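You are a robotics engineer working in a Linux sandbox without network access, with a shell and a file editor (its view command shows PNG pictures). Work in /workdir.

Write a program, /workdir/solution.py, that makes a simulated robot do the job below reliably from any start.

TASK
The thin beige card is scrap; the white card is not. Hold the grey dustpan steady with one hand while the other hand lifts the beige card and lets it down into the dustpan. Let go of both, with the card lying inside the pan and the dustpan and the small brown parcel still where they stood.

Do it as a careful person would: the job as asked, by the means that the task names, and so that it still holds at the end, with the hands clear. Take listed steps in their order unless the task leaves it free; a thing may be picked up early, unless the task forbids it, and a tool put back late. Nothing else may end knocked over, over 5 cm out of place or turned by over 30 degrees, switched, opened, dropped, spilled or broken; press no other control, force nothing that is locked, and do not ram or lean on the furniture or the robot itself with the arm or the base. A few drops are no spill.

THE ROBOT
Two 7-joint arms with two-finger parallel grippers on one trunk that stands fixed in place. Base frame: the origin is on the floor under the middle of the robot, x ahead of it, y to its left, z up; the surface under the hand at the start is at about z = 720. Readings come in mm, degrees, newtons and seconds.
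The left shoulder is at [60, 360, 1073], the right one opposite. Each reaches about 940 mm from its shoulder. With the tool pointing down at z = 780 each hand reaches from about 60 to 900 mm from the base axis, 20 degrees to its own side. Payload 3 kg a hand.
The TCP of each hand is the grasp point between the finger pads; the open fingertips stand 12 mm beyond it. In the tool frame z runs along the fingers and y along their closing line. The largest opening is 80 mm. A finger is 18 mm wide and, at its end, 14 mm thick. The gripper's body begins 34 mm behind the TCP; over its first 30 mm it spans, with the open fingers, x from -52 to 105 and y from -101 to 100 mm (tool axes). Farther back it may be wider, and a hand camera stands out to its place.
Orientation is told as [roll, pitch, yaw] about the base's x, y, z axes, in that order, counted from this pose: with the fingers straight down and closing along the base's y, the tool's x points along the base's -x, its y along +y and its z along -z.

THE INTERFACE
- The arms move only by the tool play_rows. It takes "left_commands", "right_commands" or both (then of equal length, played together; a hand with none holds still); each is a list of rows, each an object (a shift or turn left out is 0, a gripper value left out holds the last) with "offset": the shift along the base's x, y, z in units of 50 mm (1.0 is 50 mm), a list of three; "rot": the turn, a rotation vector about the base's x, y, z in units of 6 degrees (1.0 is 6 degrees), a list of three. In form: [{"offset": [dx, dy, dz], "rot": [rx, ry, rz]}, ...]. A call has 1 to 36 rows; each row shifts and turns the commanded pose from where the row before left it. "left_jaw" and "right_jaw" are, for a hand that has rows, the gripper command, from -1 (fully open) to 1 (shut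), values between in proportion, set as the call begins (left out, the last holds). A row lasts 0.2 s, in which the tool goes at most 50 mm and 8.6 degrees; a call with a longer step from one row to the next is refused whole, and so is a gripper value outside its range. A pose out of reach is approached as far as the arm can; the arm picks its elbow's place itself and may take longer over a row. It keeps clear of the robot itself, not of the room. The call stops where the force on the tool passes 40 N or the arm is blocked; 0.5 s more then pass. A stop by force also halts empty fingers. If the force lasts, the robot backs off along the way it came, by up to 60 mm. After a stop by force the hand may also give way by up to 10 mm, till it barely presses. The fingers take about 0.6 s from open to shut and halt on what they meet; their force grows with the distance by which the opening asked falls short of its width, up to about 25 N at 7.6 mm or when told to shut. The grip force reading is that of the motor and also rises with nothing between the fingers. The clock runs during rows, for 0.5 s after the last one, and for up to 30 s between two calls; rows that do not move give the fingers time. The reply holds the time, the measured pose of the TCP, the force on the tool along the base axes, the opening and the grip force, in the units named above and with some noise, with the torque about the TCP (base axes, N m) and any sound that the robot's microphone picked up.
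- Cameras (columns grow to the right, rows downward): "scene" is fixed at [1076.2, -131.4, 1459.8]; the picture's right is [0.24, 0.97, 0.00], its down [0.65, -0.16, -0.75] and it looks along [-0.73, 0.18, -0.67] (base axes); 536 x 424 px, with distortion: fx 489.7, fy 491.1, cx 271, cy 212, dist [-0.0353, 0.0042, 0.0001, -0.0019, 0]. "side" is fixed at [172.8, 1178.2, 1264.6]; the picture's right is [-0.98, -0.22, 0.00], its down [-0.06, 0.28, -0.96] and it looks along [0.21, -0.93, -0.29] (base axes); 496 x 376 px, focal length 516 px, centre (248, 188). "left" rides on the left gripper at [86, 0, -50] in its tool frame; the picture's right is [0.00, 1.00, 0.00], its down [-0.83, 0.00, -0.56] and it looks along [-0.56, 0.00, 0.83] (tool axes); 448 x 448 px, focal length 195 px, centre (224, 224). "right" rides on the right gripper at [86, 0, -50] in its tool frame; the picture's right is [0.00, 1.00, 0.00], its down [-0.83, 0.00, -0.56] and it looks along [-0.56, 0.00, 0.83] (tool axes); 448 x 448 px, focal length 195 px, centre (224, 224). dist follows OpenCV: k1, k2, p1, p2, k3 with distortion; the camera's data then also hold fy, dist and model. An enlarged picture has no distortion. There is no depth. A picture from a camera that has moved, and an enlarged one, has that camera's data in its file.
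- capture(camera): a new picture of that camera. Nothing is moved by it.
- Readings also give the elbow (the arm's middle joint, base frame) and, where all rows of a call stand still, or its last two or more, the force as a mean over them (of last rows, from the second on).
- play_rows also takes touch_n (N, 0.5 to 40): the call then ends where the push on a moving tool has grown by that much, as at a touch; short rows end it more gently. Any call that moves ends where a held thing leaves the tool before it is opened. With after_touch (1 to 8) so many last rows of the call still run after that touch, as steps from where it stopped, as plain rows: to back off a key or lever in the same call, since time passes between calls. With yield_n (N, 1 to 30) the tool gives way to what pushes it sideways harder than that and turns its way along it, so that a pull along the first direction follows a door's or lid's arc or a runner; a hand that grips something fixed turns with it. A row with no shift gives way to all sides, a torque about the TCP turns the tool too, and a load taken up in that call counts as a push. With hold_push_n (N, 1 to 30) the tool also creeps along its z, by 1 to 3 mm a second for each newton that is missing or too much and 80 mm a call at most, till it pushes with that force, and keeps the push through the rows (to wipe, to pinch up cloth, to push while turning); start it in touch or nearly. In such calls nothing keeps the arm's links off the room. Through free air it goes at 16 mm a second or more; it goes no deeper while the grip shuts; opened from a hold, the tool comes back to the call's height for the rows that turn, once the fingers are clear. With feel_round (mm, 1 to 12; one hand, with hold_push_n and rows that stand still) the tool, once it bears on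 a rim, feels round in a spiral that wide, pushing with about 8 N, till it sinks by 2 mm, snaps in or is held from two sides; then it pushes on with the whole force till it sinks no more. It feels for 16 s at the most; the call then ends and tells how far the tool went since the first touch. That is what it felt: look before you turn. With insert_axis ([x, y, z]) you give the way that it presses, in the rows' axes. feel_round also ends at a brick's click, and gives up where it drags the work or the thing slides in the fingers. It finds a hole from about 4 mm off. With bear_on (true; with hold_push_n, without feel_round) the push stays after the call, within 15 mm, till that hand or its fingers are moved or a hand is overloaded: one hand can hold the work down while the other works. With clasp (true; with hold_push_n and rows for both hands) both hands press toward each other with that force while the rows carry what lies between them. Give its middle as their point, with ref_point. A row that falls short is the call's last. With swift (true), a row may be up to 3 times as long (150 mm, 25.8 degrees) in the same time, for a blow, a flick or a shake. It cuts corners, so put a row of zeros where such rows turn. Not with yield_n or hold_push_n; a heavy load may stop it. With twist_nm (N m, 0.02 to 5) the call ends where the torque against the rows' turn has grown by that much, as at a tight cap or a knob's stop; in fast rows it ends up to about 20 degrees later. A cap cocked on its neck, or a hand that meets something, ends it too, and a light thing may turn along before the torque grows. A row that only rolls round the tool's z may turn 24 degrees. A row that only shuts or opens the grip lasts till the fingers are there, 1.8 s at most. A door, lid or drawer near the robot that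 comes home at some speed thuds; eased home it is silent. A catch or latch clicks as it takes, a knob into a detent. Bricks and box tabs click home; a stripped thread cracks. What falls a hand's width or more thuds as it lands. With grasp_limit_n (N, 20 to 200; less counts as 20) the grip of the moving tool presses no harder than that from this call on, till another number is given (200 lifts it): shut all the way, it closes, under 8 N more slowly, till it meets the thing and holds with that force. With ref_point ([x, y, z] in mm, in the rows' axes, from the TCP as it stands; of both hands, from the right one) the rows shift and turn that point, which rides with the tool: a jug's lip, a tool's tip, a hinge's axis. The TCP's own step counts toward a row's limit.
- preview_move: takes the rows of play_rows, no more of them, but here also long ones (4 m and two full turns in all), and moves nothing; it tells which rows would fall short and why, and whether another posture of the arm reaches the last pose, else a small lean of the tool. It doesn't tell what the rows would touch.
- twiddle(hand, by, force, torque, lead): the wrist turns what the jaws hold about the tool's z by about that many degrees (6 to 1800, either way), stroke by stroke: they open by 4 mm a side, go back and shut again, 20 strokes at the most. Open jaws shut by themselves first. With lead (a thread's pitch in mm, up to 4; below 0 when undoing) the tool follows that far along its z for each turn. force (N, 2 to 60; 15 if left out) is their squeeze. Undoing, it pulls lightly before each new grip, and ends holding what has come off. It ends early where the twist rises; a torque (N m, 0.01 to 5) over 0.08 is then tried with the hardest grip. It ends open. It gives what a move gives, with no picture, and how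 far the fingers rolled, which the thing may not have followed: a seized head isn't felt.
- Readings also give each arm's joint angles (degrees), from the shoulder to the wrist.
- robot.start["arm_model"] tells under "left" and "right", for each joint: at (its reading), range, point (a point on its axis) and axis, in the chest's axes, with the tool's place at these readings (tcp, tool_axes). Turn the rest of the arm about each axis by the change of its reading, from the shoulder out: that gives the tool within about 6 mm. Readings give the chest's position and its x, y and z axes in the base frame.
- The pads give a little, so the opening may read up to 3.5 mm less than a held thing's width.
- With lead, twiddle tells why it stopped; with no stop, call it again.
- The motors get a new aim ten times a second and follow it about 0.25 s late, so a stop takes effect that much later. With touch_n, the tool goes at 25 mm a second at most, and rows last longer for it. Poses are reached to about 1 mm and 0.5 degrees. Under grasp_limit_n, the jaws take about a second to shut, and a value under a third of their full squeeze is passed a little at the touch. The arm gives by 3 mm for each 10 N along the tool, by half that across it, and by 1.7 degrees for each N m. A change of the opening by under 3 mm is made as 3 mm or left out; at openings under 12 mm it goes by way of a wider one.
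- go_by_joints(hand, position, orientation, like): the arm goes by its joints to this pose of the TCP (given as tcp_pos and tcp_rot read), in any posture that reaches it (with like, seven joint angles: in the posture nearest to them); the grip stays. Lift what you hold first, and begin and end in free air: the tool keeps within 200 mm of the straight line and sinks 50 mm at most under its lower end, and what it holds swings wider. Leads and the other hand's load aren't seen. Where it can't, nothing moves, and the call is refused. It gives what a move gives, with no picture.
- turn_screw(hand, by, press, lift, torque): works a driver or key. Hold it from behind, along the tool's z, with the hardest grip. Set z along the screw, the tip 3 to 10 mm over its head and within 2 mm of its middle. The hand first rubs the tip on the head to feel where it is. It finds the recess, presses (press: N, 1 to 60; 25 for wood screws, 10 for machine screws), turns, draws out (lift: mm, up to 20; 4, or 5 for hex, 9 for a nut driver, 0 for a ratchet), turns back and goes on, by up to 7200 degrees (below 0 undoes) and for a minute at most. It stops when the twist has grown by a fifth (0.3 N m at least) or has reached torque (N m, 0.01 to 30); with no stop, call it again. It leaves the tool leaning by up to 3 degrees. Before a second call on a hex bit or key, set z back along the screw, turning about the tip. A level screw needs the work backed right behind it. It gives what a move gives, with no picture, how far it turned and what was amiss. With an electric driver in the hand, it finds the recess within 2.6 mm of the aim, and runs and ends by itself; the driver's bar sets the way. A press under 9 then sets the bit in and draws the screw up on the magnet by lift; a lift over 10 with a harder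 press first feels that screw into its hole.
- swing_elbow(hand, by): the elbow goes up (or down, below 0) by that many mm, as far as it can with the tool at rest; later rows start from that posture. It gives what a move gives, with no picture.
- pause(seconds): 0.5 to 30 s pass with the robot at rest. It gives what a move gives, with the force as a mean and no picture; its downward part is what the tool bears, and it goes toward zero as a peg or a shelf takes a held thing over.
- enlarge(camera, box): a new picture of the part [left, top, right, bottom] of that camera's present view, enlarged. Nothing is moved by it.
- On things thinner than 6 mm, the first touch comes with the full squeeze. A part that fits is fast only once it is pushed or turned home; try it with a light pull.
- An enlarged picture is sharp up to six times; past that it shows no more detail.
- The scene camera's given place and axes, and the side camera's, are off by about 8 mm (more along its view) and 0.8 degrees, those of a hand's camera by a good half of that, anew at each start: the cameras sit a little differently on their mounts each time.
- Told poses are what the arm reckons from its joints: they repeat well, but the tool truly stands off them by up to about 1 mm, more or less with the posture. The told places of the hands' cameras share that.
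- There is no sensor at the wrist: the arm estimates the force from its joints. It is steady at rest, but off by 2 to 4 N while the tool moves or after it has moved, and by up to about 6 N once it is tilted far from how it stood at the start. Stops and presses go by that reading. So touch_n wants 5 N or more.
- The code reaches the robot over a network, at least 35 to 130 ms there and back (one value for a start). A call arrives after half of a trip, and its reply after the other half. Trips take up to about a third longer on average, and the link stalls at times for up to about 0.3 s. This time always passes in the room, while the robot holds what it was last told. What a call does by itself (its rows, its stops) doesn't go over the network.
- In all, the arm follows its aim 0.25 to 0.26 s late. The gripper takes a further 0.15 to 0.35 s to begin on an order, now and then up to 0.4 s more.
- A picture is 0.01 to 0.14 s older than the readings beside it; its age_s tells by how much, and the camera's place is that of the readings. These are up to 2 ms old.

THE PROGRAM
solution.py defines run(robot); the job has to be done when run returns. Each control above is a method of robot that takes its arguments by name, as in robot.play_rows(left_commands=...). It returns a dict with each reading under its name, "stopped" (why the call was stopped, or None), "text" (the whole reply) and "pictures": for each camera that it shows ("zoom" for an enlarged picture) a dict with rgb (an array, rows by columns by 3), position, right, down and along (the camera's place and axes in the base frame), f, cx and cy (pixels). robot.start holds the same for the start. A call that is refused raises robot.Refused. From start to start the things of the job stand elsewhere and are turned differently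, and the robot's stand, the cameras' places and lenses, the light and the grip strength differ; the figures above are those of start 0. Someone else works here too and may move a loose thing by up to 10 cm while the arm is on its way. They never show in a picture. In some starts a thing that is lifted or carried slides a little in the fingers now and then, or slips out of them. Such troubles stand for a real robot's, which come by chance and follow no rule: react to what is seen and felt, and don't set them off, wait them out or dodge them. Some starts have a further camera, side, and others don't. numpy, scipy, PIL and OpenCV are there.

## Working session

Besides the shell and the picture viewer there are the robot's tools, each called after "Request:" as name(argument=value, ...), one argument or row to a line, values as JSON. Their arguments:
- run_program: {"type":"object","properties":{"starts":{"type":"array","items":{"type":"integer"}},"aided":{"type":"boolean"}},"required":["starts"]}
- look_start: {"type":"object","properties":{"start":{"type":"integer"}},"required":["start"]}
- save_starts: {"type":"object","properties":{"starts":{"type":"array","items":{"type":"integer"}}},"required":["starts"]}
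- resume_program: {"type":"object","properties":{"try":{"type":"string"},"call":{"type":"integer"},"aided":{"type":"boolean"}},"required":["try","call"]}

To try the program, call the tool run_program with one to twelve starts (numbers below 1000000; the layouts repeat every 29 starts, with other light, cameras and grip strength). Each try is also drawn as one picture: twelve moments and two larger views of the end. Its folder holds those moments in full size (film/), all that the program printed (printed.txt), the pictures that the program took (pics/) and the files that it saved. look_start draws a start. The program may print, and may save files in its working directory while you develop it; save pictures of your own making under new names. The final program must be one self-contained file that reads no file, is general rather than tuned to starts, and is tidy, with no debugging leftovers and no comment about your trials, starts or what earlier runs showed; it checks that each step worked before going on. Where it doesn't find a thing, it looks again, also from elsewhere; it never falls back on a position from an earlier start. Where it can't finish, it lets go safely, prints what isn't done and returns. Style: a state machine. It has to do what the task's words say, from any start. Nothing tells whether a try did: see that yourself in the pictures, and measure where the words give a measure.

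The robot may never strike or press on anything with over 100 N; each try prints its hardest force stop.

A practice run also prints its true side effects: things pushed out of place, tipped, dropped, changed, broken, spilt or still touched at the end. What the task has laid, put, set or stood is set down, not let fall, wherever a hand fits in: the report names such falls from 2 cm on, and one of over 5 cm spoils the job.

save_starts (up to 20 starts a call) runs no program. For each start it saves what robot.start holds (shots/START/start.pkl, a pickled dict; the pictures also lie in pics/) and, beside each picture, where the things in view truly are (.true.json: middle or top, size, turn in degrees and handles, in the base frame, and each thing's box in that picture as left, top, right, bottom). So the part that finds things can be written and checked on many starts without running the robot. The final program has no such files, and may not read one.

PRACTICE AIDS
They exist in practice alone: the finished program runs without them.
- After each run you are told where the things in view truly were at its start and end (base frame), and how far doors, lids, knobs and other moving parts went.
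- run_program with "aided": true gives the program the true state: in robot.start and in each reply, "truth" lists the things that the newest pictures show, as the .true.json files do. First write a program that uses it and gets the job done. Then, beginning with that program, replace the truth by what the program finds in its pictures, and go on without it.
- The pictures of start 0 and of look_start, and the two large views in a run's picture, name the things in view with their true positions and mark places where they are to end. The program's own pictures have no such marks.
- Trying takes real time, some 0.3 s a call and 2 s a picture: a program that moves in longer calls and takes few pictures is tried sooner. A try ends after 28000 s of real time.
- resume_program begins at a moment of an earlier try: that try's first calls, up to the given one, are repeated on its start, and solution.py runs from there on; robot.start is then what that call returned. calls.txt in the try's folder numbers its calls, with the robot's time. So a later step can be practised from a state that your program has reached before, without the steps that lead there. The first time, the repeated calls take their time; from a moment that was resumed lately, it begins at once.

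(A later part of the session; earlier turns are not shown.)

```bash
cd /workdir && cat src/a_head.py src/b_kin.py src/c_hands.py src/x_dev.py
```

```text
"""Hold the dustpan with the right hand while the left hand lays the beige card in it.

Lengths are in mm and angles in degrees, in the robot's base frame.
"""
import collections
import itertools

import cv2
import numpy as np
from scipy.optimize import least_squares
from scipy.spatial.transform import Rotation

UP = np.array([0.0, 0.0, 1.0])
DOWN = np.diag([-1.0, 1.0, -1.0])                       # tool axes, fingers straight down
LEVEL = np.array([[0.0, 0, 1], [1, 0, 0], [0, 1, 0]])   # fingers ahead, closing vertically
FINGERTIP = 12.0                                        # from the TCP to the fingers' ends
FINGER_HALF_WIDTH = 9.0
FULL_OPENING = 80.0

TABLE_Z = 720.0
# The things, each in its own frame, with the origin under its middle.
CARD_HALF = np.array([37.5, 60.0])
PARCEL_HALF = np.array([75.0, 100.0])
PARCEL_HEIGHT, TAPE_HALF_WIDTH = 100.0, 24.0
PAN_BACK, PAN_LIP, PAN_FRONT = -43.0, 125.5, 171.0      # x runs from the handle to the lip
PAN_SIDE, PAN_WALL, PAN_FLOOR = 120.5, 49.0, 3.0
PAN_MIDDLE = [(PAN_BACK + PAN_LIP) / 2, 0.0, PAN_FLOOR + 1]     # of its floor
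HANDLE_END, HANDLE_RADIUS = -171.0, 11.0


def handle_height(x):
    """Height of the handle's axis over the table."""
    return 49.0 - 0.09 * (x + 118.0)


def wall_height(x):
    """Height of a side wall's rim over the table."""
    return min(PAN_WALL, PAN_WALL - 0.285 * (x - 10.0))


# ---------------------------------------------------------------- geometry

def turn(axis, degrees):
    return Rotation.from_euler(axis, degrees, degrees=True).as_matrix()


def heading(degrees):
    return np.array([np.cos(np.radians(degrees)), np.sin(np.radians(degrees)), 0.0])


def wrap(degrees, period=360.0):
    return (degrees + period / 2) % period - period / 2


def aimed(direction, pitch):
    """Tool axes with the fingers pitched down along a direction, one above the other."""
    return turn("z", direction) @ turn("y", pitch) @ LEVEL


def to_world(place, points):
    """Points of a thing's frame in the base frame; place is (x, y, z, yaw)."""
    return np.asarray(points, float) @ turn("z", place[3]).T + place[:3]


def to_local(place, points):
    return (np.asarray(points, float) - place[:3]) @ turn("z", place[3])


def rectangle(half):
    return np.array([[-1, -1, 0], [1, -1, 0], [1, 1, 0], [-1, 1, 0]]) * np.append(half, 0)


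def outside(place, half, points):
    """How far points lie outside a rectangle, seen from above; negative within it."""
    over = np.abs(to_local(place, points)[..., :2]) - half
    return np.linalg.norm(np.maximum(over, 0), axis=-1) + np.minimum(over.max(axis=-1), 0)


def apart(place, other, radius=60.0):
    """How far two places of a thing differ, at most, within a radius of its middle."""
    turned = np.radians(abs(wrap(place[3] - other[3])))
    return np.linalg.norm(place[:3] - other[:3]) + radius * turned


def floor_margin(pan, points, front=PAN_LIP):
    """How far the outermost of the points lies inside the pan's floor."""
    x, y, _ = to_local(pan, points).T
    return min(x.min() - PAN_BACK, front - x.max(), PAN_SIDE - np.abs(y).max())


# ---------------------------------------------------------------- arms and clearance

# Balls (x, y, z, radius) that cover the gripper and its camera, in tool axes.
HAND_BALLS = np.array(
    [[0, y, -66, 32] for y in (-70, -35, 0, 35, 70)]
    + [[0, y, -48, 14] for y in (-87, 87)]
    + [[0, y, -125, 36] for y in (-50, 50)]
    + [[0, 0, z, 50] for z in (-135, -190, -240)]
    + [[-32, 0, -56, 22], [55, 0, -72, 20], [88, 0, -56, 24]], float)
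FINGER_BALLS = np.array([[0, y, z, 12] for y in (-47, 47) for z in (0, -22)], float)


class Arm:
    """Kinematics of one arm, for many postures at a time."""

    def __init__(self, start, hand):
        model = start["arm_model"][hand]
        chest, axes = np.array(start["chest position"]), np.array(start["chest axes"])
        self.mirror = -1 if hand == "left" else 1
        self.zero = np.array(model["at"])
        self.low, self.high = np.array(model["range"]).T
        self.points = np.array(model["point"]) @ axes + chest
        self.axes = np.array(model["axis"]) @ axes
        self.axes /= np.linalg.norm(self.axes, axis=1, keepdims=True)
        self.cross = [np.cross(np.eye(3), axis) for axis in self.axes]
        self.tcp = np.array(model["tcp"]) @ axes + chest
        self.tool = Rotation.from_matrix((np.array(model["tool_axes"]) @ axes).T).as_matrix()

    def forward(self, joints):
        """TCP, tool axes, joint points and joint axes."""
        angles = np.radians(joints - self.zero)[:, :, None, None]
        rot, shift = np.tile(np.eye(3), (len(joints), 1, 1)), np.zeros((len(joints), 3))
        points, axes = [], []
        for i, (point, cross) in enumerate(zip(self.points, self.cross)):
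            points.append(rot @ point + shift)
            axes.append(rot @ self.axes[i])
            rot = rot @ (np.eye(3) + np.sin(angles[:, i]) * cross
                         + (1 - np.cos(angles[:, i])) * (cross @ cross))
            shift = points[-1] - rot @ point
        return rot @ self.tcp + shift, rot @ self.tool, np.stack(points, 1), np.stack(axes, 1)

    def follow(self, joints, positions, rotations):
        """Joints after a short step of the tool, by the least motion, and the miss in mm."""
        for _ in range(3):
            tcp, tool, points, axes = self.forward(joints)
            twist = Rotation.from_matrix(rotations @ tool.transpose(0, 2, 1)).as_rotvec()
            error = np.hstack([(positions - tcp) / 300, twist])
            jacobian = np.concatenate([np.cross(axes, tcp[:, None] - points) / 300, axes], 2)
            free = np.ones(joints.shape + (1,))
            for _ in range(2):
                part = jacobian * free
                square = part.transpose(0, 2, 1) @ part + 1e-3 * np.eye(6)
                step = np.degrees(part @ np.linalg.solve(square, error[..., None]))[..., 0]
                free[(joints + step < self.low + 3) | (joints + step > self.high - 3)] = 0
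            joints = np.clip(joints + np.clip(step, -20, 20), self.low + 3, self.high - 3)
        return joints, 300 * np.linalg.norm(error, axis=1)

    def slack(self, joints):
        return np.minimum(joints - self.low, self.high - joints).min(axis=1)

    def balls(self, joints):
        """Balls that cover the arm: its upper part, its forearm and hand, and its fingers."""
        tcp, tool, points, axes = self.forward(joints)
        shoulder, upper, elbow, wrist = (points[:, i] for i in (0, 2, 3, 4))
        fore = axes[:, 4] * np.sign(np.sum(axes[:, 4] * (elbow - wrist), 1, keepdims=True))

        def group(balls):
            return np.stack([np.c_[centre, np.full(len(joints), r)] for centre, r in balls], 1)

        def carried(balls):
            return group([(tcp + tool @ ball[:3], ball[3]) for ball in balls])

        trunk = group([(shoulder - UP * d, r) for d, r in ((100, 62), (190, 66), (280, 78))]
                      + [(shoulder + axes[:, 1] * d, 62) for d in (-55, 55)]
                      + [(shoulder + (upper - shoulder) * k, 62) for k in (0.35, 0.6, 0.85)])
        forearm = group([(elbow + axes[:, 3] * d, 60) for d in (-55, 55)]
                        + [(wrist + fore * d, 58) for d in (310, 250)]
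                        + [(wrist + fore * d + axes[:, 5] * s * self.mirror, r) for d, s, r in
                           ((195, 35, 50), (135, 75, 38), (70, 80, 40), (0, 70, 48), (0, 5, 52))])
        return trunk, np.concatenate([forearm, carried(HAND_BALLS)], 1), carried(FINGER_BALLS)


def ball_gap(some, others):
    """Least distance between two sets of balls, for each posture."""
    a, b = some[..., :3], others[..., :3].swapaxes(-1, -2)
    squares = (a ** 2).sum(-1, keepdims=True) - 2 * a @ b + (b ** 2).sum(-2, keepdims=True)
    gaps = np.sqrt(np.abs(squares)) - some[..., :, None, 3] - others[..., None, :, 3]
    return gaps.min(axis=(-1, -2))


def block(place, low, high):
    """An obstacle: a box between two corners, in a thing's frame."""
    low, high = np.array(low, float), np.array(high, float)
    return to_world(place, (low + high) / 2), turn("z", place[3]), (high - low) / 2


def block_gap(balls, blocks):
    least = np.full(len(balls), np.inf)
    for centre, axes, half in blocks:
        over = np.abs((balls[..., :3] - centre) @ axes) - half
        distance = np.linalg.norm(np.maximum(over, 0), axis=-1) + np.minimum(over.max(-1), 0)
        least = np.minimum(least, (distance - balls[..., 3]).min(axis=1))
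    return least


def pan_blocks(pan):
    blocks = [block(pan, [PAN_BACK - 2, -PAN_SIDE, 0], [PAN_BACK + 8, PAN_SIDE, PAN_WALL]),
              block(pan, [HANDLE_END, -HANDLE_RADIUS, 30], [PAN_BACK, HANDLE_RADIUS, 64])]
    for side, x in itertools.product((-PAN_SIDE, PAN_SIDE), (10, 50, 90, 130)):
        blocks.append(block(pan, [PAN_BACK, side - 2, 0], [x + 40, side + 2, wall_height(x)]))
    return blocks


def parcel_block(parcel):
    return block(parcel, [*-PARCEL_HALF, 0], [*PARCEL_HALF, PARCEL_HEIGHT + 1])


def card_block(card):
    return block(card, [*-CARD_HALF, -1], [*CARD_HALF, 1])


def steps_between(start, end, stride, swing):
    """How many steps lead from pose to pose, and the whole turn as a rotation vector."""
    twist = Rotation.from_matrix(end[1] @ start[1].T).as_rotvec(degrees=True)
    count = max(np.linalg.norm(end[0] - start[0]) / stride, np.linalg.norm(twist) / swing, 1)
    return int(np.ceil(count)), twist


def rows_between(start, poses, stride, swing):
    """Rows that go straight from pose to pose, by at most stride mm and swing degrees each."""
    rows = []
    for pose in poses:
        count, twist = steps_between(start, pose, stride, swing)
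        rows += [{"offset": ((pose[0] - start[0]) / count / 50).tolist(),
                  "rot": (twist / count / 6).tolist()}] * count
        start = pose
    return rows


def rehearse(arm, joints, routes):
    """Yield the joints step by step along routes of equally many poses, and which ones fail."""
    joints = np.broadcast_to(joints, (len(routes), 7))
    poses = list(zip(*arm.forward(joints)[:2]))
    for goals in zip(*routes):
        counts, twists = zip(*(steps_between(a, b, 35, 10) for a, b in zip(poses, goals)))
        p0, r0 = (np.array(part) for part in zip(*poses))
        p1 = np.array([goal[0] for goal in goals])
        for share in np.linspace(0, 1, max(counts) + 1)[1:]:
            turned = Rotation.from_rotvec(np.array(twists) * share, degrees=True).as_matrix()
            joints, miss = arm.follow(joints, p0 + (p1 - p0) * share, turned @ r0)
            yield joints, miss > 12
        poses = goals


def rehearse_by_joints(arm, start, goals):
    """The same for moves by the joints, in which the tool may not stray or sink far."""
    first, last = arm.forward(start[None])[0], arm.forward(goals)[0]
    for share in np.linspace(0, 1, 16)[1:]:
        joints = start + (goals - start) * share
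        tcp = arm.forward(joints)[0]
        strayed = np.linalg.norm(tcp - first - (last - first) * share, axis=1)
        yield joints, (strayed > 180) | (tcp[:, 2] < np.minimum(first, last)[:, 2] - 40)


# ---------------------------------------------------------------- moving

STILL = {"offset": [0.0, 0.0, 0.0]}
TIGHT, UNSAFE = 12.0, 1000.0    # the costs of ways that come near something, and that may touch
ELBOW_ROOM = 65.0               # wanted between the two arms
USUAL_POSTURE = np.array([0.0, 10.0, 0.0, 140.0, 0.0, 40.0, -45.0])
POSTURE_SPREAD = np.array([40.0, 30.0, 40.0, 30.0, 160.0, 60.0, 160.0])
ORIGIN = np.zeros(4)
PLATFORM = block(ORIGIN, [-200, -500, 660], [165, 500, 740])
TABLE = block(ORIGIN, [230, -2000, 0], [2000, 2000, TABLE_Z])
LOW_CLUTTER = block(ORIGIN, [230, -2000, 0], [2000, 2000, TABLE_Z + 35])
TALL_CLUTTER = block(ORIGIN, [750, -2000, 0], [2000, 2000, TABLE_Z + 230])

# A rehearsed way to a piece of work, and the arm's postures at the poses of that work.
# A way without poses to pass is gone by the joints.
Way = collections.namedtuple("Way", "option cost vias work postures")


def lack(gap, wanted):
    """The cost of a gap that is smaller than wanted."""
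    return np.maximum(0, 1 - gap / wanted) ** 2


def yaw_and_tilt(rotation):
    """Split tool axes into a yaw and a tilt that is counted in the yawed frame."""
    x, y, z, w = Rotation.from_matrix(rotation @ DOWN).as_quat()
    yaw = wrap(2 * np.degrees(np.arctan2(z, w)))
    return yaw, Rotation.from_matrix(turn("z", -yaw) @ rotation @ DOWN).as_rotvec()


def detours(start, goal, count, dice):
    """Pairs of poses to pass between two poses: plain ways first, then scattered ones."""
    (yaw0, tilt0), (yaw1, tilt1) = yaw_and_tilt(start[1]), yaw_and_tilt(goal[1])
    short = wrap(yaw1 - yaw0)
    for i in range(count):
        sweep = short - 360 * np.sign(short) if i % 2 and abs(short) > 70 else short
        if i < 4:
            shares = turns = np.array([0.33, 0.67])
            shifts, upright = np.outer([1, 1], UP * (70 if i > 1 else 0)), 1.0
        else:
            shares = dice.uniform([0.0, 0.55], [0.45, 1.0])
            turns = np.sort(np.clip(shares + dice.normal(0, 0.2, 2), 0, 1))
            shifts = dice.normal([30, 0, 45], [50, 60, 45], (2, 3))
            upright = dice.choice([1.0, 0.6])
        yield [(start[0] + (goal[0] - start[0]) * share + shift,
                turn("z", yaw0 + sweep * t)
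                @ Rotation.from_rotvec((tilt0 + (tilt1 - tilt0) * t) * upright).as_matrix() @ DOWN)
               for share, t, shift in zip(shares, turns, shifts)]


class Trouble(Exception):
    """A step did not work; the state machine decides what comes next."""


class NoWay(Trouble):
    """No clear way was found, and nothing has moved."""


class Hands:
    """The robot's two hands: readings, moves, and the search for clear ways."""

    def __init__(self, robot):
        self.robot = robot
        self.readings = dict(robot.start)
        self.arms = {hand: Arm(robot.start, hand) for hand in ("left", "right")}
        self.dice = np.random.default_rng(0)

    def read(self, hand, name):
        return np.array(self.readings[f"{hand}_{name}"], float)

    def pose(self, hand):
        return self.read(hand, "tcp_pos"), turn("xyz", self.read(hand, "tcp_rot")) @ DOWN

    def balls(self, hand, joints=None):
        joints = self.read(hand, "joint angles")[None] if joints is None else joints
        return np.concatenate(self.arms[hand].balls(joints), 1)

    def play(self, hand, rows, opening=None, **options):
        """Play rows, and return why they were stopped, if they were."""
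        if opening is not None:
            options[f"{hand}_jaw"] = 1 - 2 * opening / FULL_OPENING
        for first in range(0, len(rows), 36):
            try:
                reply = self.robot.play_rows(**{f"{hand}_commands": rows[first:first + 36]},
                                             **options)
            except self.robot.Refused as refusal:
                raise Trouble(f"a move was refused: {refusal}") from refusal
            self.readings.update(reply)
            if reply["stopped"]:
                return reply["stopped"]
        return None

    def move(self, hand, poses, stride=35.0, swing=7.0, **options):
        return self.play(hand, rows_between(self.pose(hand), poses, stride, swing), **options)

    def reach(self, hand, poses, within=4.0, **options):
        """Move through free air, and make sure of having arrived."""
        stopped = self.move(hand, poses, **options)
        if not stopped and not self.is_at(hand, poses[-1], within):
            stopped = self.move(hand, poses[-1:], stride=10.0, swing=3.0)
        if stopped or not self.is_at(hand, poses[-1], within):
            raise Trouble(f"the {hand} hand did not arrive ({stopped or 'it fell short'})")

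    def is_at(self, hand, pose, within):
        position, rotation = self.pose(hand)
        angle = np.degrees(Rotation.from_matrix(rotation @ pose[1].T).magnitude())
        return np.linalg.norm(position - pose[0]) < within and angle < 0.6 * within

    def grip(self, hand, opening, **options):
        """Set the fingers, wait for them, and return their opening and force."""
        self.play(hand, [STILL] * 6, opening, **options)
        return float(self.read(hand, "width")), float(self.read(hand, "grip_force"))

    def stroke(self, hand, shift, lowest):
        """From just over a surface, feel down to it and stroke along it with a light push."""
        self.play(hand, [STILL] * 2)
        free = self.read(hand, "force")[2]
        count = int(np.ceil(np.linalg.norm(shift) / 10))
        along = rows_between((np.zeros(3), DOWN), [(shift / count, DOWN)], 1.5, 1.0)
        for _ in range(count + 40):
            push = self.read(hand, "force")[2] - free
            log(" push", round(push, 1), round(self.pose(hand)[0][2] - lowest - 4, 1))
            if 1.8 <= push <= 4.8:
                rows, count = along, count - 1
            else:
                rows = [{"offset": [0.0, 0.0, np.sign(push - 3) * 0.4 / 50]}]
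            if self.play(hand, rows + [STILL] * 2) or count == 0 or self.pose(hand)[0][2] < lowest:
                break

    def judge(self, hand, joints, steps, blocks, other, load=None, in_air=True):
        """The cost of rehearsed steps, and the postures after them."""
        arm, cost, last = self.arms[hand], 0.0, joints
        blocks = [PLATFORM, TALL_CLUTTER, LOW_CLUTTER if in_air else TABLE, *blocks]
        for joints, failed in steps:
            trunk, forearm, fingers = arm.balls(joints)
            moving = np.concatenate([forearm, fingers], 1)
            if load is not None:
                tcp, tool = arm.forward(joints)[:2]
                centres = tcp[:, None] + load @ tool.transpose(0, 2, 1)
                moving = np.concatenate([moving, np.insert(centres, 3, 5.0, axis=2)], 1)
                cost += 0.002 * np.maximum(0, 380 - centres[..., 0].mean(1))
            gaps = [(block_gap(moving if in_air else forearm, blocks), 2.0, 30.0, 1),
                    (ball_gap(trunk, moving[:, 7:]), 5.0, 35.0, 1),
                    (arm.slack(joints), 0.0, 12.0, 1),
                    (100 - np.abs(joints[:, [0, 2]]).max(axis=1), -np.inf, 40.0, 1)]
            if other is not None:
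                gaps.append((ball_gap(moving, other), 8.0, ELBOW_ROOM, 5))
            for gap, least, wanted, weight in gaps:
                cost += weight * lack(gap, wanted) + UNSAFE * (gap < least)
            cost += 0.004 * np.linalg.norm(joints - last, axis=1) + UNSAFE * failed
            last = joints
        return cost, last

    def complete(self, hand, options, vias, works, cost, joints, blocks, other):
        """Rehearse the work at the end of each way, too, and return the ways that are clear."""
        arm, postures = self.arms[hand], [joints]
        for k in range(1, len(works[0])):
            steps = rehearse(arm, joints, [works[i][k:k + 1] for i in options])
            more, joints = self.judge(hand, joints, steps, blocks, other, in_air=False)
            cost = cost + more + 16 * lack(arm.slack(joints), 10.0)
            postures.append(joints)
        postures = np.stack(postures, 1)
        return [Way(options[n], cost[n], vias[n], works[options[n]], postures[n])
                for n in np.argsort(cost) if cost[n] < UNSAFE]

    def ways_by_rows(self, hand, works, blocks, other, tries, load=None, joints=None):
        """The cheapest of so many ways to each piece of work, which is a list of poses."""
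        arm = self.arms[hand]
        joints = self.read(hand, "joint angles") if joints is None else joints
        start = [part[0] for part in arm.forward(joints[None])[:2]]
        options = np.repeat(np.arange(len(works)), tries)
        vias = [pair for work in works for pair in detours(start, work[0], tries, self.dice)]
        steps = rehearse(arm, joints, [pair + works[i][:1] for i, pair in zip(options, vias)])
        cost, joints = self.judge(hand, joints, steps, blocks, other, load)
        ways = self.complete(hand, options, vias, works, cost, joints, blocks, other)
        return [way for n, way in enumerate(ways)
                if all(way.option != better.option for better in ways[:n])]

    def ways_by_joints(self, hand, works, blocks, other, tries, load=None):
        """Ways to each piece of work that end in postures of all kinds."""
        arm, now = self.arms[hand], self.read(hand, "joint angles")
        options = np.repeat(np.arange(len(works)), tries)
        joints = self.dice.uniform(np.maximum(USUAL_POSTURE - POSTURE_SPREAD, arm.low),
                                   np.minimum(USUAL_POSTURE + POSTURE_SPREAD, arm.high),
                                   (len(options), 7))
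        goals = [np.array(part) for part in zip(*(works[i][0] for i in options))]
        for _ in range(10):
            joints, miss = arm.follow(joints, *goals)
        cost, _ = self.judge(hand, now, rehearse_by_joints(arm, now, joints), blocks, other, load)
        return self.complete(hand, options, [None] * len(options), works,
                             cost + UNSAFE * (miss > 1), joints, blocks, other)

    def in_reach(self, hand, poses, stride=120.0):
        """Whether the robot's own preview finds every pose in reach."""
        rows = rows_between(self.pose(hand), poses, stride, 30.0)[:36]
        try:
            text = self.robot.preview_move(**{f"{hand}_commands": rows})["text"]
            if "fall short" in text: log("  PREVIEW", len(rows), text)
            return "fall short" not in text
        except self.robot.Refused:
            return False

    def go_by_joints(self, hand, pose, joints):
        """Go to a pose in a given posture; False if the robot refuses."""
        angles = Rotation.from_matrix(pose[1] @ DOWN).as_euler("xyz", degrees=True)
        try:
            reply = self.robot.go_by_joints(hand=hand, position=pose[0].tolist(),
                                            orientation=angles.tolist(), like=joints.tolist())
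        except self.robot.Refused as refusal:
            log("  REFUSED", refusal)
            return False
        self.readings.update(reply)
        log("  by joints", joints, self.read(hand, "joint angles") - joints)
        if reply["stopped"]:
            raise Trouble(f"the {hand} hand did not arrive ({reply['stopped']})")
        return True

    def offers(self, hand, works, blocks, load, extra):
        """Yield clear ways, the best first; tight ones only when every search has been made.

        The left hand works near the things and prefers rows. For the right hand the posture
        matters most, as it has to leave room, so it goes by the joints.
        """
        other, ways = self.balls("left" if hand == "right" else "right"), []
        searches = {"left": [(self.ways_by_rows, 1), (self.ways_by_joints, 4),
                             (self.ways_by_rows, 3)],
                    "right": [(self.ways_by_joints, 4), (self.ways_by_joints, 8)]}
        for search, effort in searches[hand]:
            tries = effort * int(np.clip(480 // len(works), 10, 60))
            ways += search(hand, works, blocks, other, tries, load)
            ways = sorted(ways, key=lambda way: way.cost + extra(way))[:20]
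            while ways and ways[0].cost < TIGHT:
                yield ways.pop(0)
        yield from ways

    def travel(self, hand, works, blocks, load=None, extra=lambda way: 0.0, **options):
        """Go to the first pose of the best piece of work, and return its index."""
        for way in self.offers(hand, works, blocks, load, extra) if works else ():
            log("way", hand, way.option, round(way.cost, 1), round(extra(way), 1), way.postures[-1], "gap", ball_gap(self.balls(hand, way.postures), self.balls("left" if hand == "right" else "right")).min().round())
            if (self.in_reach(hand, way.vias + way.work) if way.vias
                    else self.go_by_joints(hand, way.work[0], way.postures[0])):
                self.reach(hand, (way.vias or []) + way.work[:1], **options)
                return way.option
        raise NoWay(f"there is no clear way for the {hand} hand")
_log=open('log.txt','w',buffering=1)
np.set_printoptions(precision=1,suppress=True,linewidth=200)
def log(*a): print(*a,file=_log)
```

```bash
cd /workdir && cat src/d_see.py src/e_work.py
```

```text
# ---------------------------------------------------------------- seeing

STEP, RIDGE, ROUGH = range(3)       # an edge, a thin light line, and a rounded outline
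SEARCH_CELL = 3.0
MOUNT_DOUBT = np.array([3.0, 3.0, 4.0, 0.35, 0.35, 0.35])   # of a camera's told place and axes
# Lightness and two hues, from the logarithms of red, green and blue.
SHADES = np.array([[0.3, 0.5, 0.2], [1.5, -1.5, 0.0], [0.0, 1.5, -1.5]], np.float32)


class Thing:
    """A thing's shape, as points along its edges."""

    def __init__(self, name, period, edges):
        self.name, self.period = name, period
        points, tangents, kinds = [], [], []
        for start, end, kind in edges:
            span = np.subtract(end, start)
            count = int(np.linalg.norm(span) / 6)
            points += list(start + np.outer((np.arange(count) + 1) / (count + 1), span))
            tangents += [span / np.linalg.norm(span)] * count
            kinds += [kind] * count
        self.points, self.tangents, self.kinds = map(np.array, (points, tangents, kinds))


def outline(half, z):
    corners = rectangle(half) + UP * z
    return [(corners[i - 1], corners[i], STEP) for i in range(4)]


def rim(x, y):
    return [x, y, wall_height(x) - 1.5]


# The edges lie as the cameras see them, which for rounded ones is a little inside the thing.
CARD = Thing("beige card", 180, outline(CARD_HALF, -0.3))
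PARCEL = Thing("parcel", 180, outline(PARCEL_HALF - [0, 1], PARCEL_HEIGHT - 3) + [
    ([x, -PARCEL_HALF[1], PARCEL_HEIGHT - 1], [x, PARCEL_HALF[1], PARCEL_HEIGHT - 1], STEP)
    for x in (-TAPE_HALF_WIDTH, TAPE_HALF_WIDTH)])
PAN = Thing("dustpan", 360, [
    (rim(PAN_BACK, -PAN_SIDE), rim(PAN_BACK, PAN_SIDE), RIDGE),
    *((rim(a, y), rim(b, y), RIDGE)
      for y in (-PAN_SIDE, PAN_SIDE) for a, b in ((PAN_BACK, 10), (10, 150))),
    ([PAN_LIP, -PAN_SIDE, PAN_FLOOR + 2], [PAN_LIP, PAN_SIDE, PAN_FLOOR + 2], STEP),
    ([PAN_FRONT, -PAN_SIDE, 0], [PAN_FRONT, PAN_SIDE, 0], STEP),
    *(([-160, y, handle_height(-160)], [-50, y, handle_height(-50)], ROUGH)
      for y in (-HANDLE_RADIUS, HANDLE_RADIUS))])

# A thing's place, its points whose edges were met, their pixels and normals, and their share.
Sighting = collections.namedtuple("Sighting", "view place points pixels normals support")


class View:
    """A picture and its camera; a mount is a correction of the camera's place and axes."""

    def __init__(self, picture):
        self.image = np.log(np.float32(picture["rgb"]) + 12) @ SHADES.T
        self.position = np.array(picture["position"], float)
        self.axes = np.array([picture[name] for name in ("right", "down", "along")], float).T
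        self.focal, self.centre = picture["f"], np.array([picture["cx"], picture["cy"]], float)
        self.size = np.array(self.image.shape[1::-1])

    def project(self, mount, points):
        """Pixels of points, and the mm that a pixel spans there."""
        local = (((points - self.position) @ self.axes - mount[:3])
                 @ Rotation.from_rotvec(mount[3:], degrees=True).as_matrix())
        scale = np.maximum(local[..., 2], 1.0) / self.focal
        return local[..., :2] / scale[..., None] + self.centre, scale

    def shows(self, pixels, border=4):
        return ((pixels > border) & (pixels < self.size - border)).all(axis=-1)

    def sample(self, pixels):
        grid = np.float32(np.clip(pixels - 0.5, -1, self.size)).reshape(len(pixels), -1, 2)
        shades = cv2.remap(self.image, grid, None, cv2.INTER_LINEAR, None, cv2.BORDER_REPLICATE)
        return shades.reshape(pixels.shape[:-1] + (3,))

    def edge_map(self, mount, centre, cells):
        """Edges in a level plane, seen from above: their strength, at twice their angle."""
        ticks = (np.arange(4 * cells + 2) - 2 * cells - 0.5) * SEARCH_CELL / 2
        points = centre + np.stack(np.meshgrid(ticks, ticks, [0.0], indexing="ij"), -1)[:, :, 0]
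        pixels = self.project(mount, points)[0]
        plane = cv2.GaussianBlur(self.sample(pixels), (0, 0), 0.7)
        slopes = np.gradient(plane, axis=0) + 1j * np.gradient(plane, axis=1)
        edges = (slopes ** 2).sum(axis=-1) * self.shows(pixels)
        edges /= np.abs(edges) + 0.04 ** 2
        pair = cv2.GaussianBlur(np.dstack([edges.real, edges.imag]), (0, 0), 1.2)
        pair = cv2.resize(pair, (2 * cells + 1,) * 2, interpolation=cv2.INTER_AREA)
        return pair[..., 0] + 1j * pair[..., 1]

    def candidates(self, mount, thing, centre, reach, count):
        """The places within reach of a centre at which the thing's edges match best."""
        points, tangents = thing.points[::2], thing.tangents[::2]
        inner = int(reach / SEARCH_CELL)
        border = int(np.linalg.norm(points[:, :2], axis=1).max() / SEARCH_CELL) + 1
        levels = np.round(points[:, 2] / 10) * 10
        maps = {level: self.edge_map(mount, centre + UP * level, inner + border)
                for level in set(levels)}
        yaws = np.arange(-thing.period / 2, thing.period / 2, 2.5)
        size = 2 * inner + 1
        scores = np.zeros((len(yaws), size, size), np.float32)
        for score, yaw in zip(scores, yaws):
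            cells = np.round(points @ turn("z", yaw).T / SEARCH_CELL).astype(int) + border
            angles = np.radians(yaw) + np.arctan2(tangents[:, 1], tangents[:, 0])
            for (i, j, _), level, phase in zip(cells, levels, np.exp(-2j * angles)):
                score -= (maps[level][i:i + size, j:j + size] * np.complex64(phase)).real
        best, best_yaw = scores.max(axis=0), yaws[scores.argmax(axis=0)]
        for _ in range(count):
            i, j = np.unravel_index(best.argmax(), best.shape)
            shift = SEARCH_CELL * np.array([i - inner, j - inner, 0])
            yield np.append(centre + shift, best_yaw[i, j])
            best[max(i - 2, 0):i + 3, max(j - 2, 0):j + 3] = -np.inf

    def sight(self, mount, thing, place, reach, hidden=None):
        """Meet the thing's edges within reach of where they would be at a place."""
        points = to_world(place, thing.points)
        pixels, scale = self.project(mount, points)
        ahead = self.project(mount, to_world(place, thing.points + thing.tangents))[0] - pixels
        ahead /= np.linalg.norm(ahead, axis=1, keepdims=True) + 1e-9
        normals = ahead @ [[0, 1], [-1, 0]]
        due = thing.kinds != ROUGH
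        if hidden is not None:
            due &= outside(hidden, CARD_HALF, points) > 3
        pitch = np.maximum(0.5, 0.35 / scale)
        offsets = np.arange(-24, 25) * pitch[:, None]
        grid = (pixels[:, None, None] + offsets[..., None, None] * normals[:, None, None]
                + np.arange(-4, 5)[:, None] * (pitch[:, None] * ahead)[:, None, None])
        profile = self.sample(grid).mean(axis=2)
        sharp, wide = (np.linalg.norm(np.roll(profile, k, 1) - np.roll(profile, -k, 1), axis=2)
                       for k in (2, 6))
        light = profile[..., 0]
        ridge = light - np.maximum(np.roll(light, 5, 1), np.roll(light, -5, 1))
        ridges = thing.kinds[:, None] == RIDGE
        response = np.where(ridges, light - (np.roll(light, 5, 1) + np.roll(light, -5, 1)) / 2, sharp)
        clarity = np.where(ridges, 2 * ridge, np.minimum(1.3 * sharp, wide))
        distance = offsets * scale[:, None]
        window = np.exp(-0.5 * (distance / np.maximum(reach, scale[:, None])) ** 2)
        peaks = (response >= np.roll(response, 1, 1)) & (response > np.roll(response, -1, 1))
        k = 6 + (response * window * peaks)[:, 6:-6].argmax(axis=1)
        rows = np.arange(len(k))
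        before, top, after = (response[rows, k + d] for d in (-1, 0, 1))
        fine = np.clip((after - before) / (2 * np.maximum(2 * top - before - after, 1e-6)), -1, 1)
        found = offsets[rows, k] + fine * pitch
        met = due & self.shows(pixels) & peaks[rows, k] & (top > 0.06)
        close = met & (np.abs(found) < np.maximum(1.0, 1.0 / scale))
        support = (np.clip(clarity[rows, k] / 0.1 - 0.8, 0, 1)[close].sum()
                   / max((due & self.shows(pixels)).sum(), 0.7 * due.sum()))
        return Sighting(self, place, thing.points[met], (pixels + found[:, None] * normals)[met],
                        normals[met], support)


def misfit(sighting, mount, place):
    pixels, scale = sighting.view.project(mount, to_world(place, sighting.points))
    return ((pixels - sighting.pixels) * sighting.normals).sum(axis=1) * scale


def adjust(mount, sightings, doubt):
    """The mount and the places that best explain each thing's list of sightings."""
    places = np.array([some[-1].place for some in sightings])

    def unpack(values):
        shifts = np.insert(values[6:].reshape(-1, 3), 2, 0.0, axis=1)
        return mount + values[:6] * doubt, list(places + shifts)

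    def residuals(values, slack):
        moved, spots = unpack(values)
        misfits = np.concatenate([misfit(sighting, moved, spot)
                                  for spot, some in zip(spots, sightings) for sighting in some])
        robust = np.sign(misfits) * slack * np.sqrt(np.log1p((misfits / slack) ** 2))
        return np.concatenate([robust / 1.2, values[:6], values[6:] / 30])

    values = np.zeros(6 + 3 * len(places))
    for slack in (5.0, 0.6) if len(sightings[0]) > 1 else (0.6,):
        values = least_squares(residuals, values, args=(slack,), max_nfev=15).x
    return unpack(values)


class Eyes:
    """Finds the things by their edges in the pictures of the two hand cameras."""

    ENOUGH = 0.65       # the share of a thing's edges that has to be met

    def __init__(self, robot):
        self.robot = robot
        self.mounts = {hand: np.zeros(6) for hand in ("left", "right")}
        self.doubts = {hand: MOUNT_DOUBT for hand in ("left", "right")}

    def view(self, hand):
        return View(self.robot.capture(camera=hand)["pictures"][hand])

    def fit(self, hand, view, thing, place, hidden=None):
        """Refine a place, and meet the thing's edges there."""
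        mount = self.mounts[hand]
        for reach in (4.0, 2.5, 1.5):
            sighting = view.sight(mount, thing, place, reach, hidden)
            mount, (place,) = adjust(self.mounts[hand], [[sighting]], self.doubts[hand])
        return view.sight(mount, thing, place, 2.5, hidden)

    def is_beige(self, hand, sighting):
        """Whether a card is yellowish, unlike the white card, and less red than the parcel."""
        grid = [[x, y, 0] for x in np.linspace(-30, 30, 7) for y in np.linspace(-52, 52, 9)]
        pixels = sighting.view.project(self.mounts[hand], to_world(sighting.place, grid))[0]
        _, red, yellow = sighting.view.sample(pixels[None])[0].T
        return np.mean((yellow > 0.15) & (red < 0.7 * yellow)) > 0.4

    def search(self, hand, view, thing, centre, reach, hidden=None):
        """The best sighting of a thing within reach of a centre, or None."""
        sightings = [self.fit(hand, view, thing, place, hidden)
                     for place in view.candidates(self.mounts[hand], thing, centre, reach, 6)]
        log("  search", thing.name, [(round(s.support, 2), s.place[[0, 1, 3]]) for s in sorted(sightings, key=lambda s: -s.support)[:2]])
        return max((sighting for sighting in sightings if sighting.support > self.ENOUGH
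                    and (thing is not CARD or self.is_beige(hand, sighting))),
                   key=lambda sighting: sighting.support, default=None)

    def look(self, hand):
        """Sightings of what is on a hand's side: the pan, or the parcel and the card on it."""
        view = self.view(hand)
        centre = np.array([450.0, 270.0 if hand == "left" else -270.0, TABLE_Z])
        if hand == "right":
            pan = self.search(hand, view, PAN, centre, 250)
            return pan and [pan]
        card = self.search(hand, view, CARD, centre + UP * (PARCEL_HEIGHT + 0.5), 250)
        parcel = card and self.search(hand, view, PARCEL, np.append(card.place[:2], TABLE_Z),
                                      PARCEL_HALF.max() + 20, card.place)
        return parcel and [parcel, card]

    def survey(self, hand, lookouts):
        """Places of what is seen alike from two lookouts; they show how the camera sits, too."""
        before = None
        for _ in lookouts:
            now = self.look(hand)
            if before and now and all(apart(a.place, b.place) < 25 for a, b in zip(before, now)):
                self.mounts[hand], places = adjust(np.zeros(6), list(zip(before, now)), MOUNT_DOUBT)
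                self.doubts[hand] = MOUNT_DOUBT / 5
                log("mount", hand, self.mounts[hand], *places)
                return places
            before = now or before
        return None

    def find(self, hand, thing, near, reach=130.0):
        """A thing's place near a point, or None."""
        sighting = self.search(hand, self.view(hand), thing, near[:3], reach)
        return sighting and sighting.place

    def still_sees(self, hand, thing, place):
        sighting = self.fit(hand, self.view(hand), thing, place)
        log("  still", thing.name, round(sighting.support, 2), sighting.place - place)
        return sighting.support > self.ENOUGH and apart(sighting.place, place) < 6

# ---------------------------------------------------------------- the pieces of work

def overhead(x, y, z, yaw, tilt=0.0):
    return np.array([x, y, z], float), turn("z", yaw) @ turn("y", tilt) @ DOWN


# Poses to look from; the hand is turned differently from one to the next.
LOOKOUTS = {"left": [overhead(390, 250, 1080, 0, 15), overhead(450, 240, 1060, -90),
                     overhead(470, 330, 1130, 0, 25), overhead(470, 60, 1080, -60)],
            "right": [overhead(400, -300, 1080, 0, 15), overhead(450, -370, 1060, 90),
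                      overhead(480, -380, 1140, 0, 25), overhead(470, -230, 1120, 60)]}

SLIDE_OPENING = 32.0        # between the two fingertips that slide the card
SLIDE_SPOT = 20.0           # they press this far beyond the card's middle
PINCH_PITCH = 15.0
RIM_DEPTH, FIRM_DEPTH = 12.0, 22.0      # of the card between the fingers, to turn and to carry it
RIM_GAP, FIRM_GAP = 1.5, 3.0            # between the lower finger and the parcel
BALANCE = 11.0              # the card's middle stays this far inside the parcel's edge
SETTLING = 2.5              # when let go, it may settle this much further in
LAY_PITCH = 70.0
LAY_SLIP = 15.0             # the card's far side slips ahead as the card comes down
LAY_GAP = 4.0               # under the card's edge when the fingers begin to open
# Letting the card down: the opening, the card's slope, and where it rests on the lower finger.
LAY_STAGES = ((24.0, 61, 25), (52.0, 50, 27), (FULL_OPENING, 27, 25))
LAY_RETREAT = 18.0

# Where the fingers cross the card's near side, their angle to it, and how far they go.
Grasp = collections.namedtuple("Grasp", "along skew depth")
Hold = collections.namedtuple("Hold", "spot axes opening width cost")
Turn = collections.namedtuple("Turn", "rim goal poses cost")
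Lay = collections.namedtuple("Lay", "foot direction poses cost")


def holds():
    """Ways to hold the pan, in its own frame: by the handle, or else by a side wall."""
    for x, lean, side in itertools.product((-105, -125, -145), (-15, 0, 15, 28), (0, 180)):
        axes = turn("y", -lean) @ turn("z", side) @ DOWN
        yield Hold([x, 0, handle_height(x)], axes, 70.0, 2 * HANDLE_RADIUS, 0.0)
    for y, (lean, side) in itertools.product((-PAN_SIDE, PAN_SIDE), ((45, 0), (22, 180))):
        axes = turn("y", lean) @ turn("z", side) @ DOWN
        yield Hold([100, y, 23], axes, 36.0, 2.0, 25.0)


def holding(pan, hold):
    """Poses high above the hold, over it, and at it."""
    position, rotation = to_world(pan, hold.spot), turn("z", pan[3]) @ hold.axes
    return [(position + shift, rotation) for shift in (UP * 150 + 60 * heading(0), UP * 55, 0)]


def sliding(card, shift, lean, side):
    """Poses to press two fingertips on the card, shift it, and leave it."""
    rotation = turn("z", card[3]) @ turn("y", lean) @ turn("z", side) @ DOWN
    corner = FINGER_HALF_WIDTH * np.sign(lean) * turn("z", card[3]) @ turn("y", lean)[:, 0]
    first = to_world(card, [SLIDE_SPOT, 0, 0.5]) - FINGERTIP * rotation[:, 2] - corner
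    return [(position, rotation)
            for position in (first + UP * 60, first, first + shift, first + shift + UP * 60)]


def lower_fingertip(card, grasp):
    """Points across the lower finger's end as it comes up under the card."""
    direction = card[3] + grasp.skew
    middle = to_world(card, [-CARD_HALF[0], grasp.along, 0]) + grasp.depth * heading(direction)
    return middle + np.outer(np.linspace(-1, 1, 7), FINGER_HALF_WIDTH * heading(direction + 90))


def deepest(card, parcel, along, skew, gap, most):
    """The deepest grasp at this spot that keeps the lower finger a gap from the parcel."""
    for depth in np.arange(most, 0.0, -0.5):
        grasp = Grasp(along, skew, depth)
        if outside(parcel, PARCEL_HALF, lower_fingertip(card, grasp)).min() >= gap:
            break
    return grasp


def firm_grasp(card, parcel):
    """A square, deep grasp near the middle of the card's side, if it overhangs enough."""
    grasps = [deepest(card, parcel, along, 0.0, FIRM_GAP, FIRM_DEPTH)
              for along in np.arange(-28.0, 29.0, 4.0)]
    best = max(grasps, key=lambda grasp: grasp.depth - 0.12 * abs(grasp.along))
    return best if best.depth >= FIRM_DEPTH - 4 else None


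def pinching(card, grasp):
    """Poses above the card, before it, and round it; the lower finger will tip it up."""
    direction, pitch = card[3] + grasp.skew, np.radians(PINCH_PITCH)
    ahead, rotation = heading(direction), aimed(direction, PINCH_PITCH)
    tip = lower_fingertip(card, grasp).mean(axis=0)
    length = ((to_world(card, rectangle(CARD_HALF)) - tip) @ ahead).max()
    rise = min(length * np.sin(pitch), 25.0) + 1.5
    position = tip + rotation @ [0, rise / np.cos(pitch), -FINGERTIP]
    aside = np.clip(position[1] - 140, 0, 60)       # away from the arm's own foot
    above = position - aside * heading(direction + 90) - 30 * ahead + UP * 100
    return [(above, aimed(direction, PINCH_PITCH + 30)),
            (position - (grasp.depth + 16) * ahead, rotation), (position, rotation)]


def lifting(card, grasp):
    """Poses from the pinch up and away from the parcel."""
    position, rotation = pinching(card, grasp)[-1]
    return [(position + shift, rotation) for shift in (0, UP * 25, UP * 70 - 50 * heading(90))]


def turns(card, parcel):
    """Ways to take the card by its rim and turn it out over the edge for a firm grasp."""
    rims = [deepest(card, parcel, along, direction - card[3], RIM_GAP, RIM_DEPTH)
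            for along, direction in itertools.product((-44, -30), (4, 15, 24, 33, 42))]
    for skew, y in itertools.product((18, 28, 38), (-66, -40)):
        spot = to_world(parcel, [BALANCE - PARCEL_HALF[0], y, 0])
        goal = np.array([spot[0], spot[1], card[2], skew])
        firm = firm_grasp(goal + [SETTLING, 0, 0, 0], parcel)
        for rim in rims if firm else ():
            if (rim.depth >= 4 and abs(rim.skew) < 50
                    and outside(parcel, PARCEL_HALF, lower_fingertip(goal, rim)).min() >= 4):
                poses = pinching(card, rim) + pinching(goal, rim)[::-1] + pinching(goal, firm)
                yield Turn(rim, goal, poses,
                           0.05 * (abs(rim.skew) + skew) + 0.3 * (RIM_DEPTH - rim.depth))


def held_card(grasp):
    """Points of the firmly held card in tool axes."""
    xs = np.linspace(-CARD_HALF[1], CARD_HALF[1], 4) - grasp.along
    zs = np.linspace(0, 2 * CARD_HALF[0], 3) - grasp.depth + FINGERTIP
    return np.array([[x, 0, z] for x in xs for z in zs])


def leaning(foot, direction, grasp, opening, slope, rest):
    """The pose in which the card stands on its far side and leans on the lower finger.

    rest is the distance of the card's near side from that finger's end.
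    """
    rotation = aimed(direction, LAY_PITCH)
    contact = foot + aimed(direction, slope) @ [grasp.along, 0, -2 * CARD_HALF[0]]
    return contact + rotation @ [0, opening / 2, rest - FINGERTIP], rotation


def laying(foot, direction, grasp):
    """Poses over the pan, just over its floor, with the card low, clear of it, and above it."""
    position, rotation = leaning(foot, direction, grasp, 0, LAY_PITCH, grasp.depth)
    low = leaning(foot, direction, grasp, *LAY_STAGES[-1])[0]
    clear = low - LAY_RETREAT * heading(direction)
    return [(spot, rotation) for spot in (position + UP * 60, position + UP * LAY_GAP, low,
                                          clear, clear + UP * 110)]


def lays(pan, grasp):
    """Places in the pan for the card's far side, with room for the card and the hand."""
    for direction in pan[3] + np.arange(0.0, 360.0, 15.0):
        ahead, across = heading(direction), heading(direction + 90)
        card = np.array([side * CARD_HALF[1] * across - back * ahead
                         for side in (-1, 1) for back in (-LAY_SLIP, 2 * CARD_HALF[0])])
        hand = np.array([(grasp.along + side) * across - 150 * ahead for side in (-30, 30)])
        spots = []
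        for x, y in itertools.product(range(-20, 126, 5), range(-100, 101, 10)):
            foot = to_world(pan, [x, y, PAN_FLOOR])
            margin = min(floor_margin(pan, foot + card), floor_margin(pan, foot + hand, 230))
            if margin >= 11:
                spots.append((min(margin, 32), foot))
        picks = {max(range(len(spots)), key=lambda i: 3 * spots[i][0] + spots[i][1] @ heading(d))
                 for d in pan[3] + np.array([0, 180])} if spots else ()
        for margin, foot in (spots[i] for i in picks):
            yield Lay(foot, direction, laying(foot, direction, grasp), 0.25 * (32 - margin))
```

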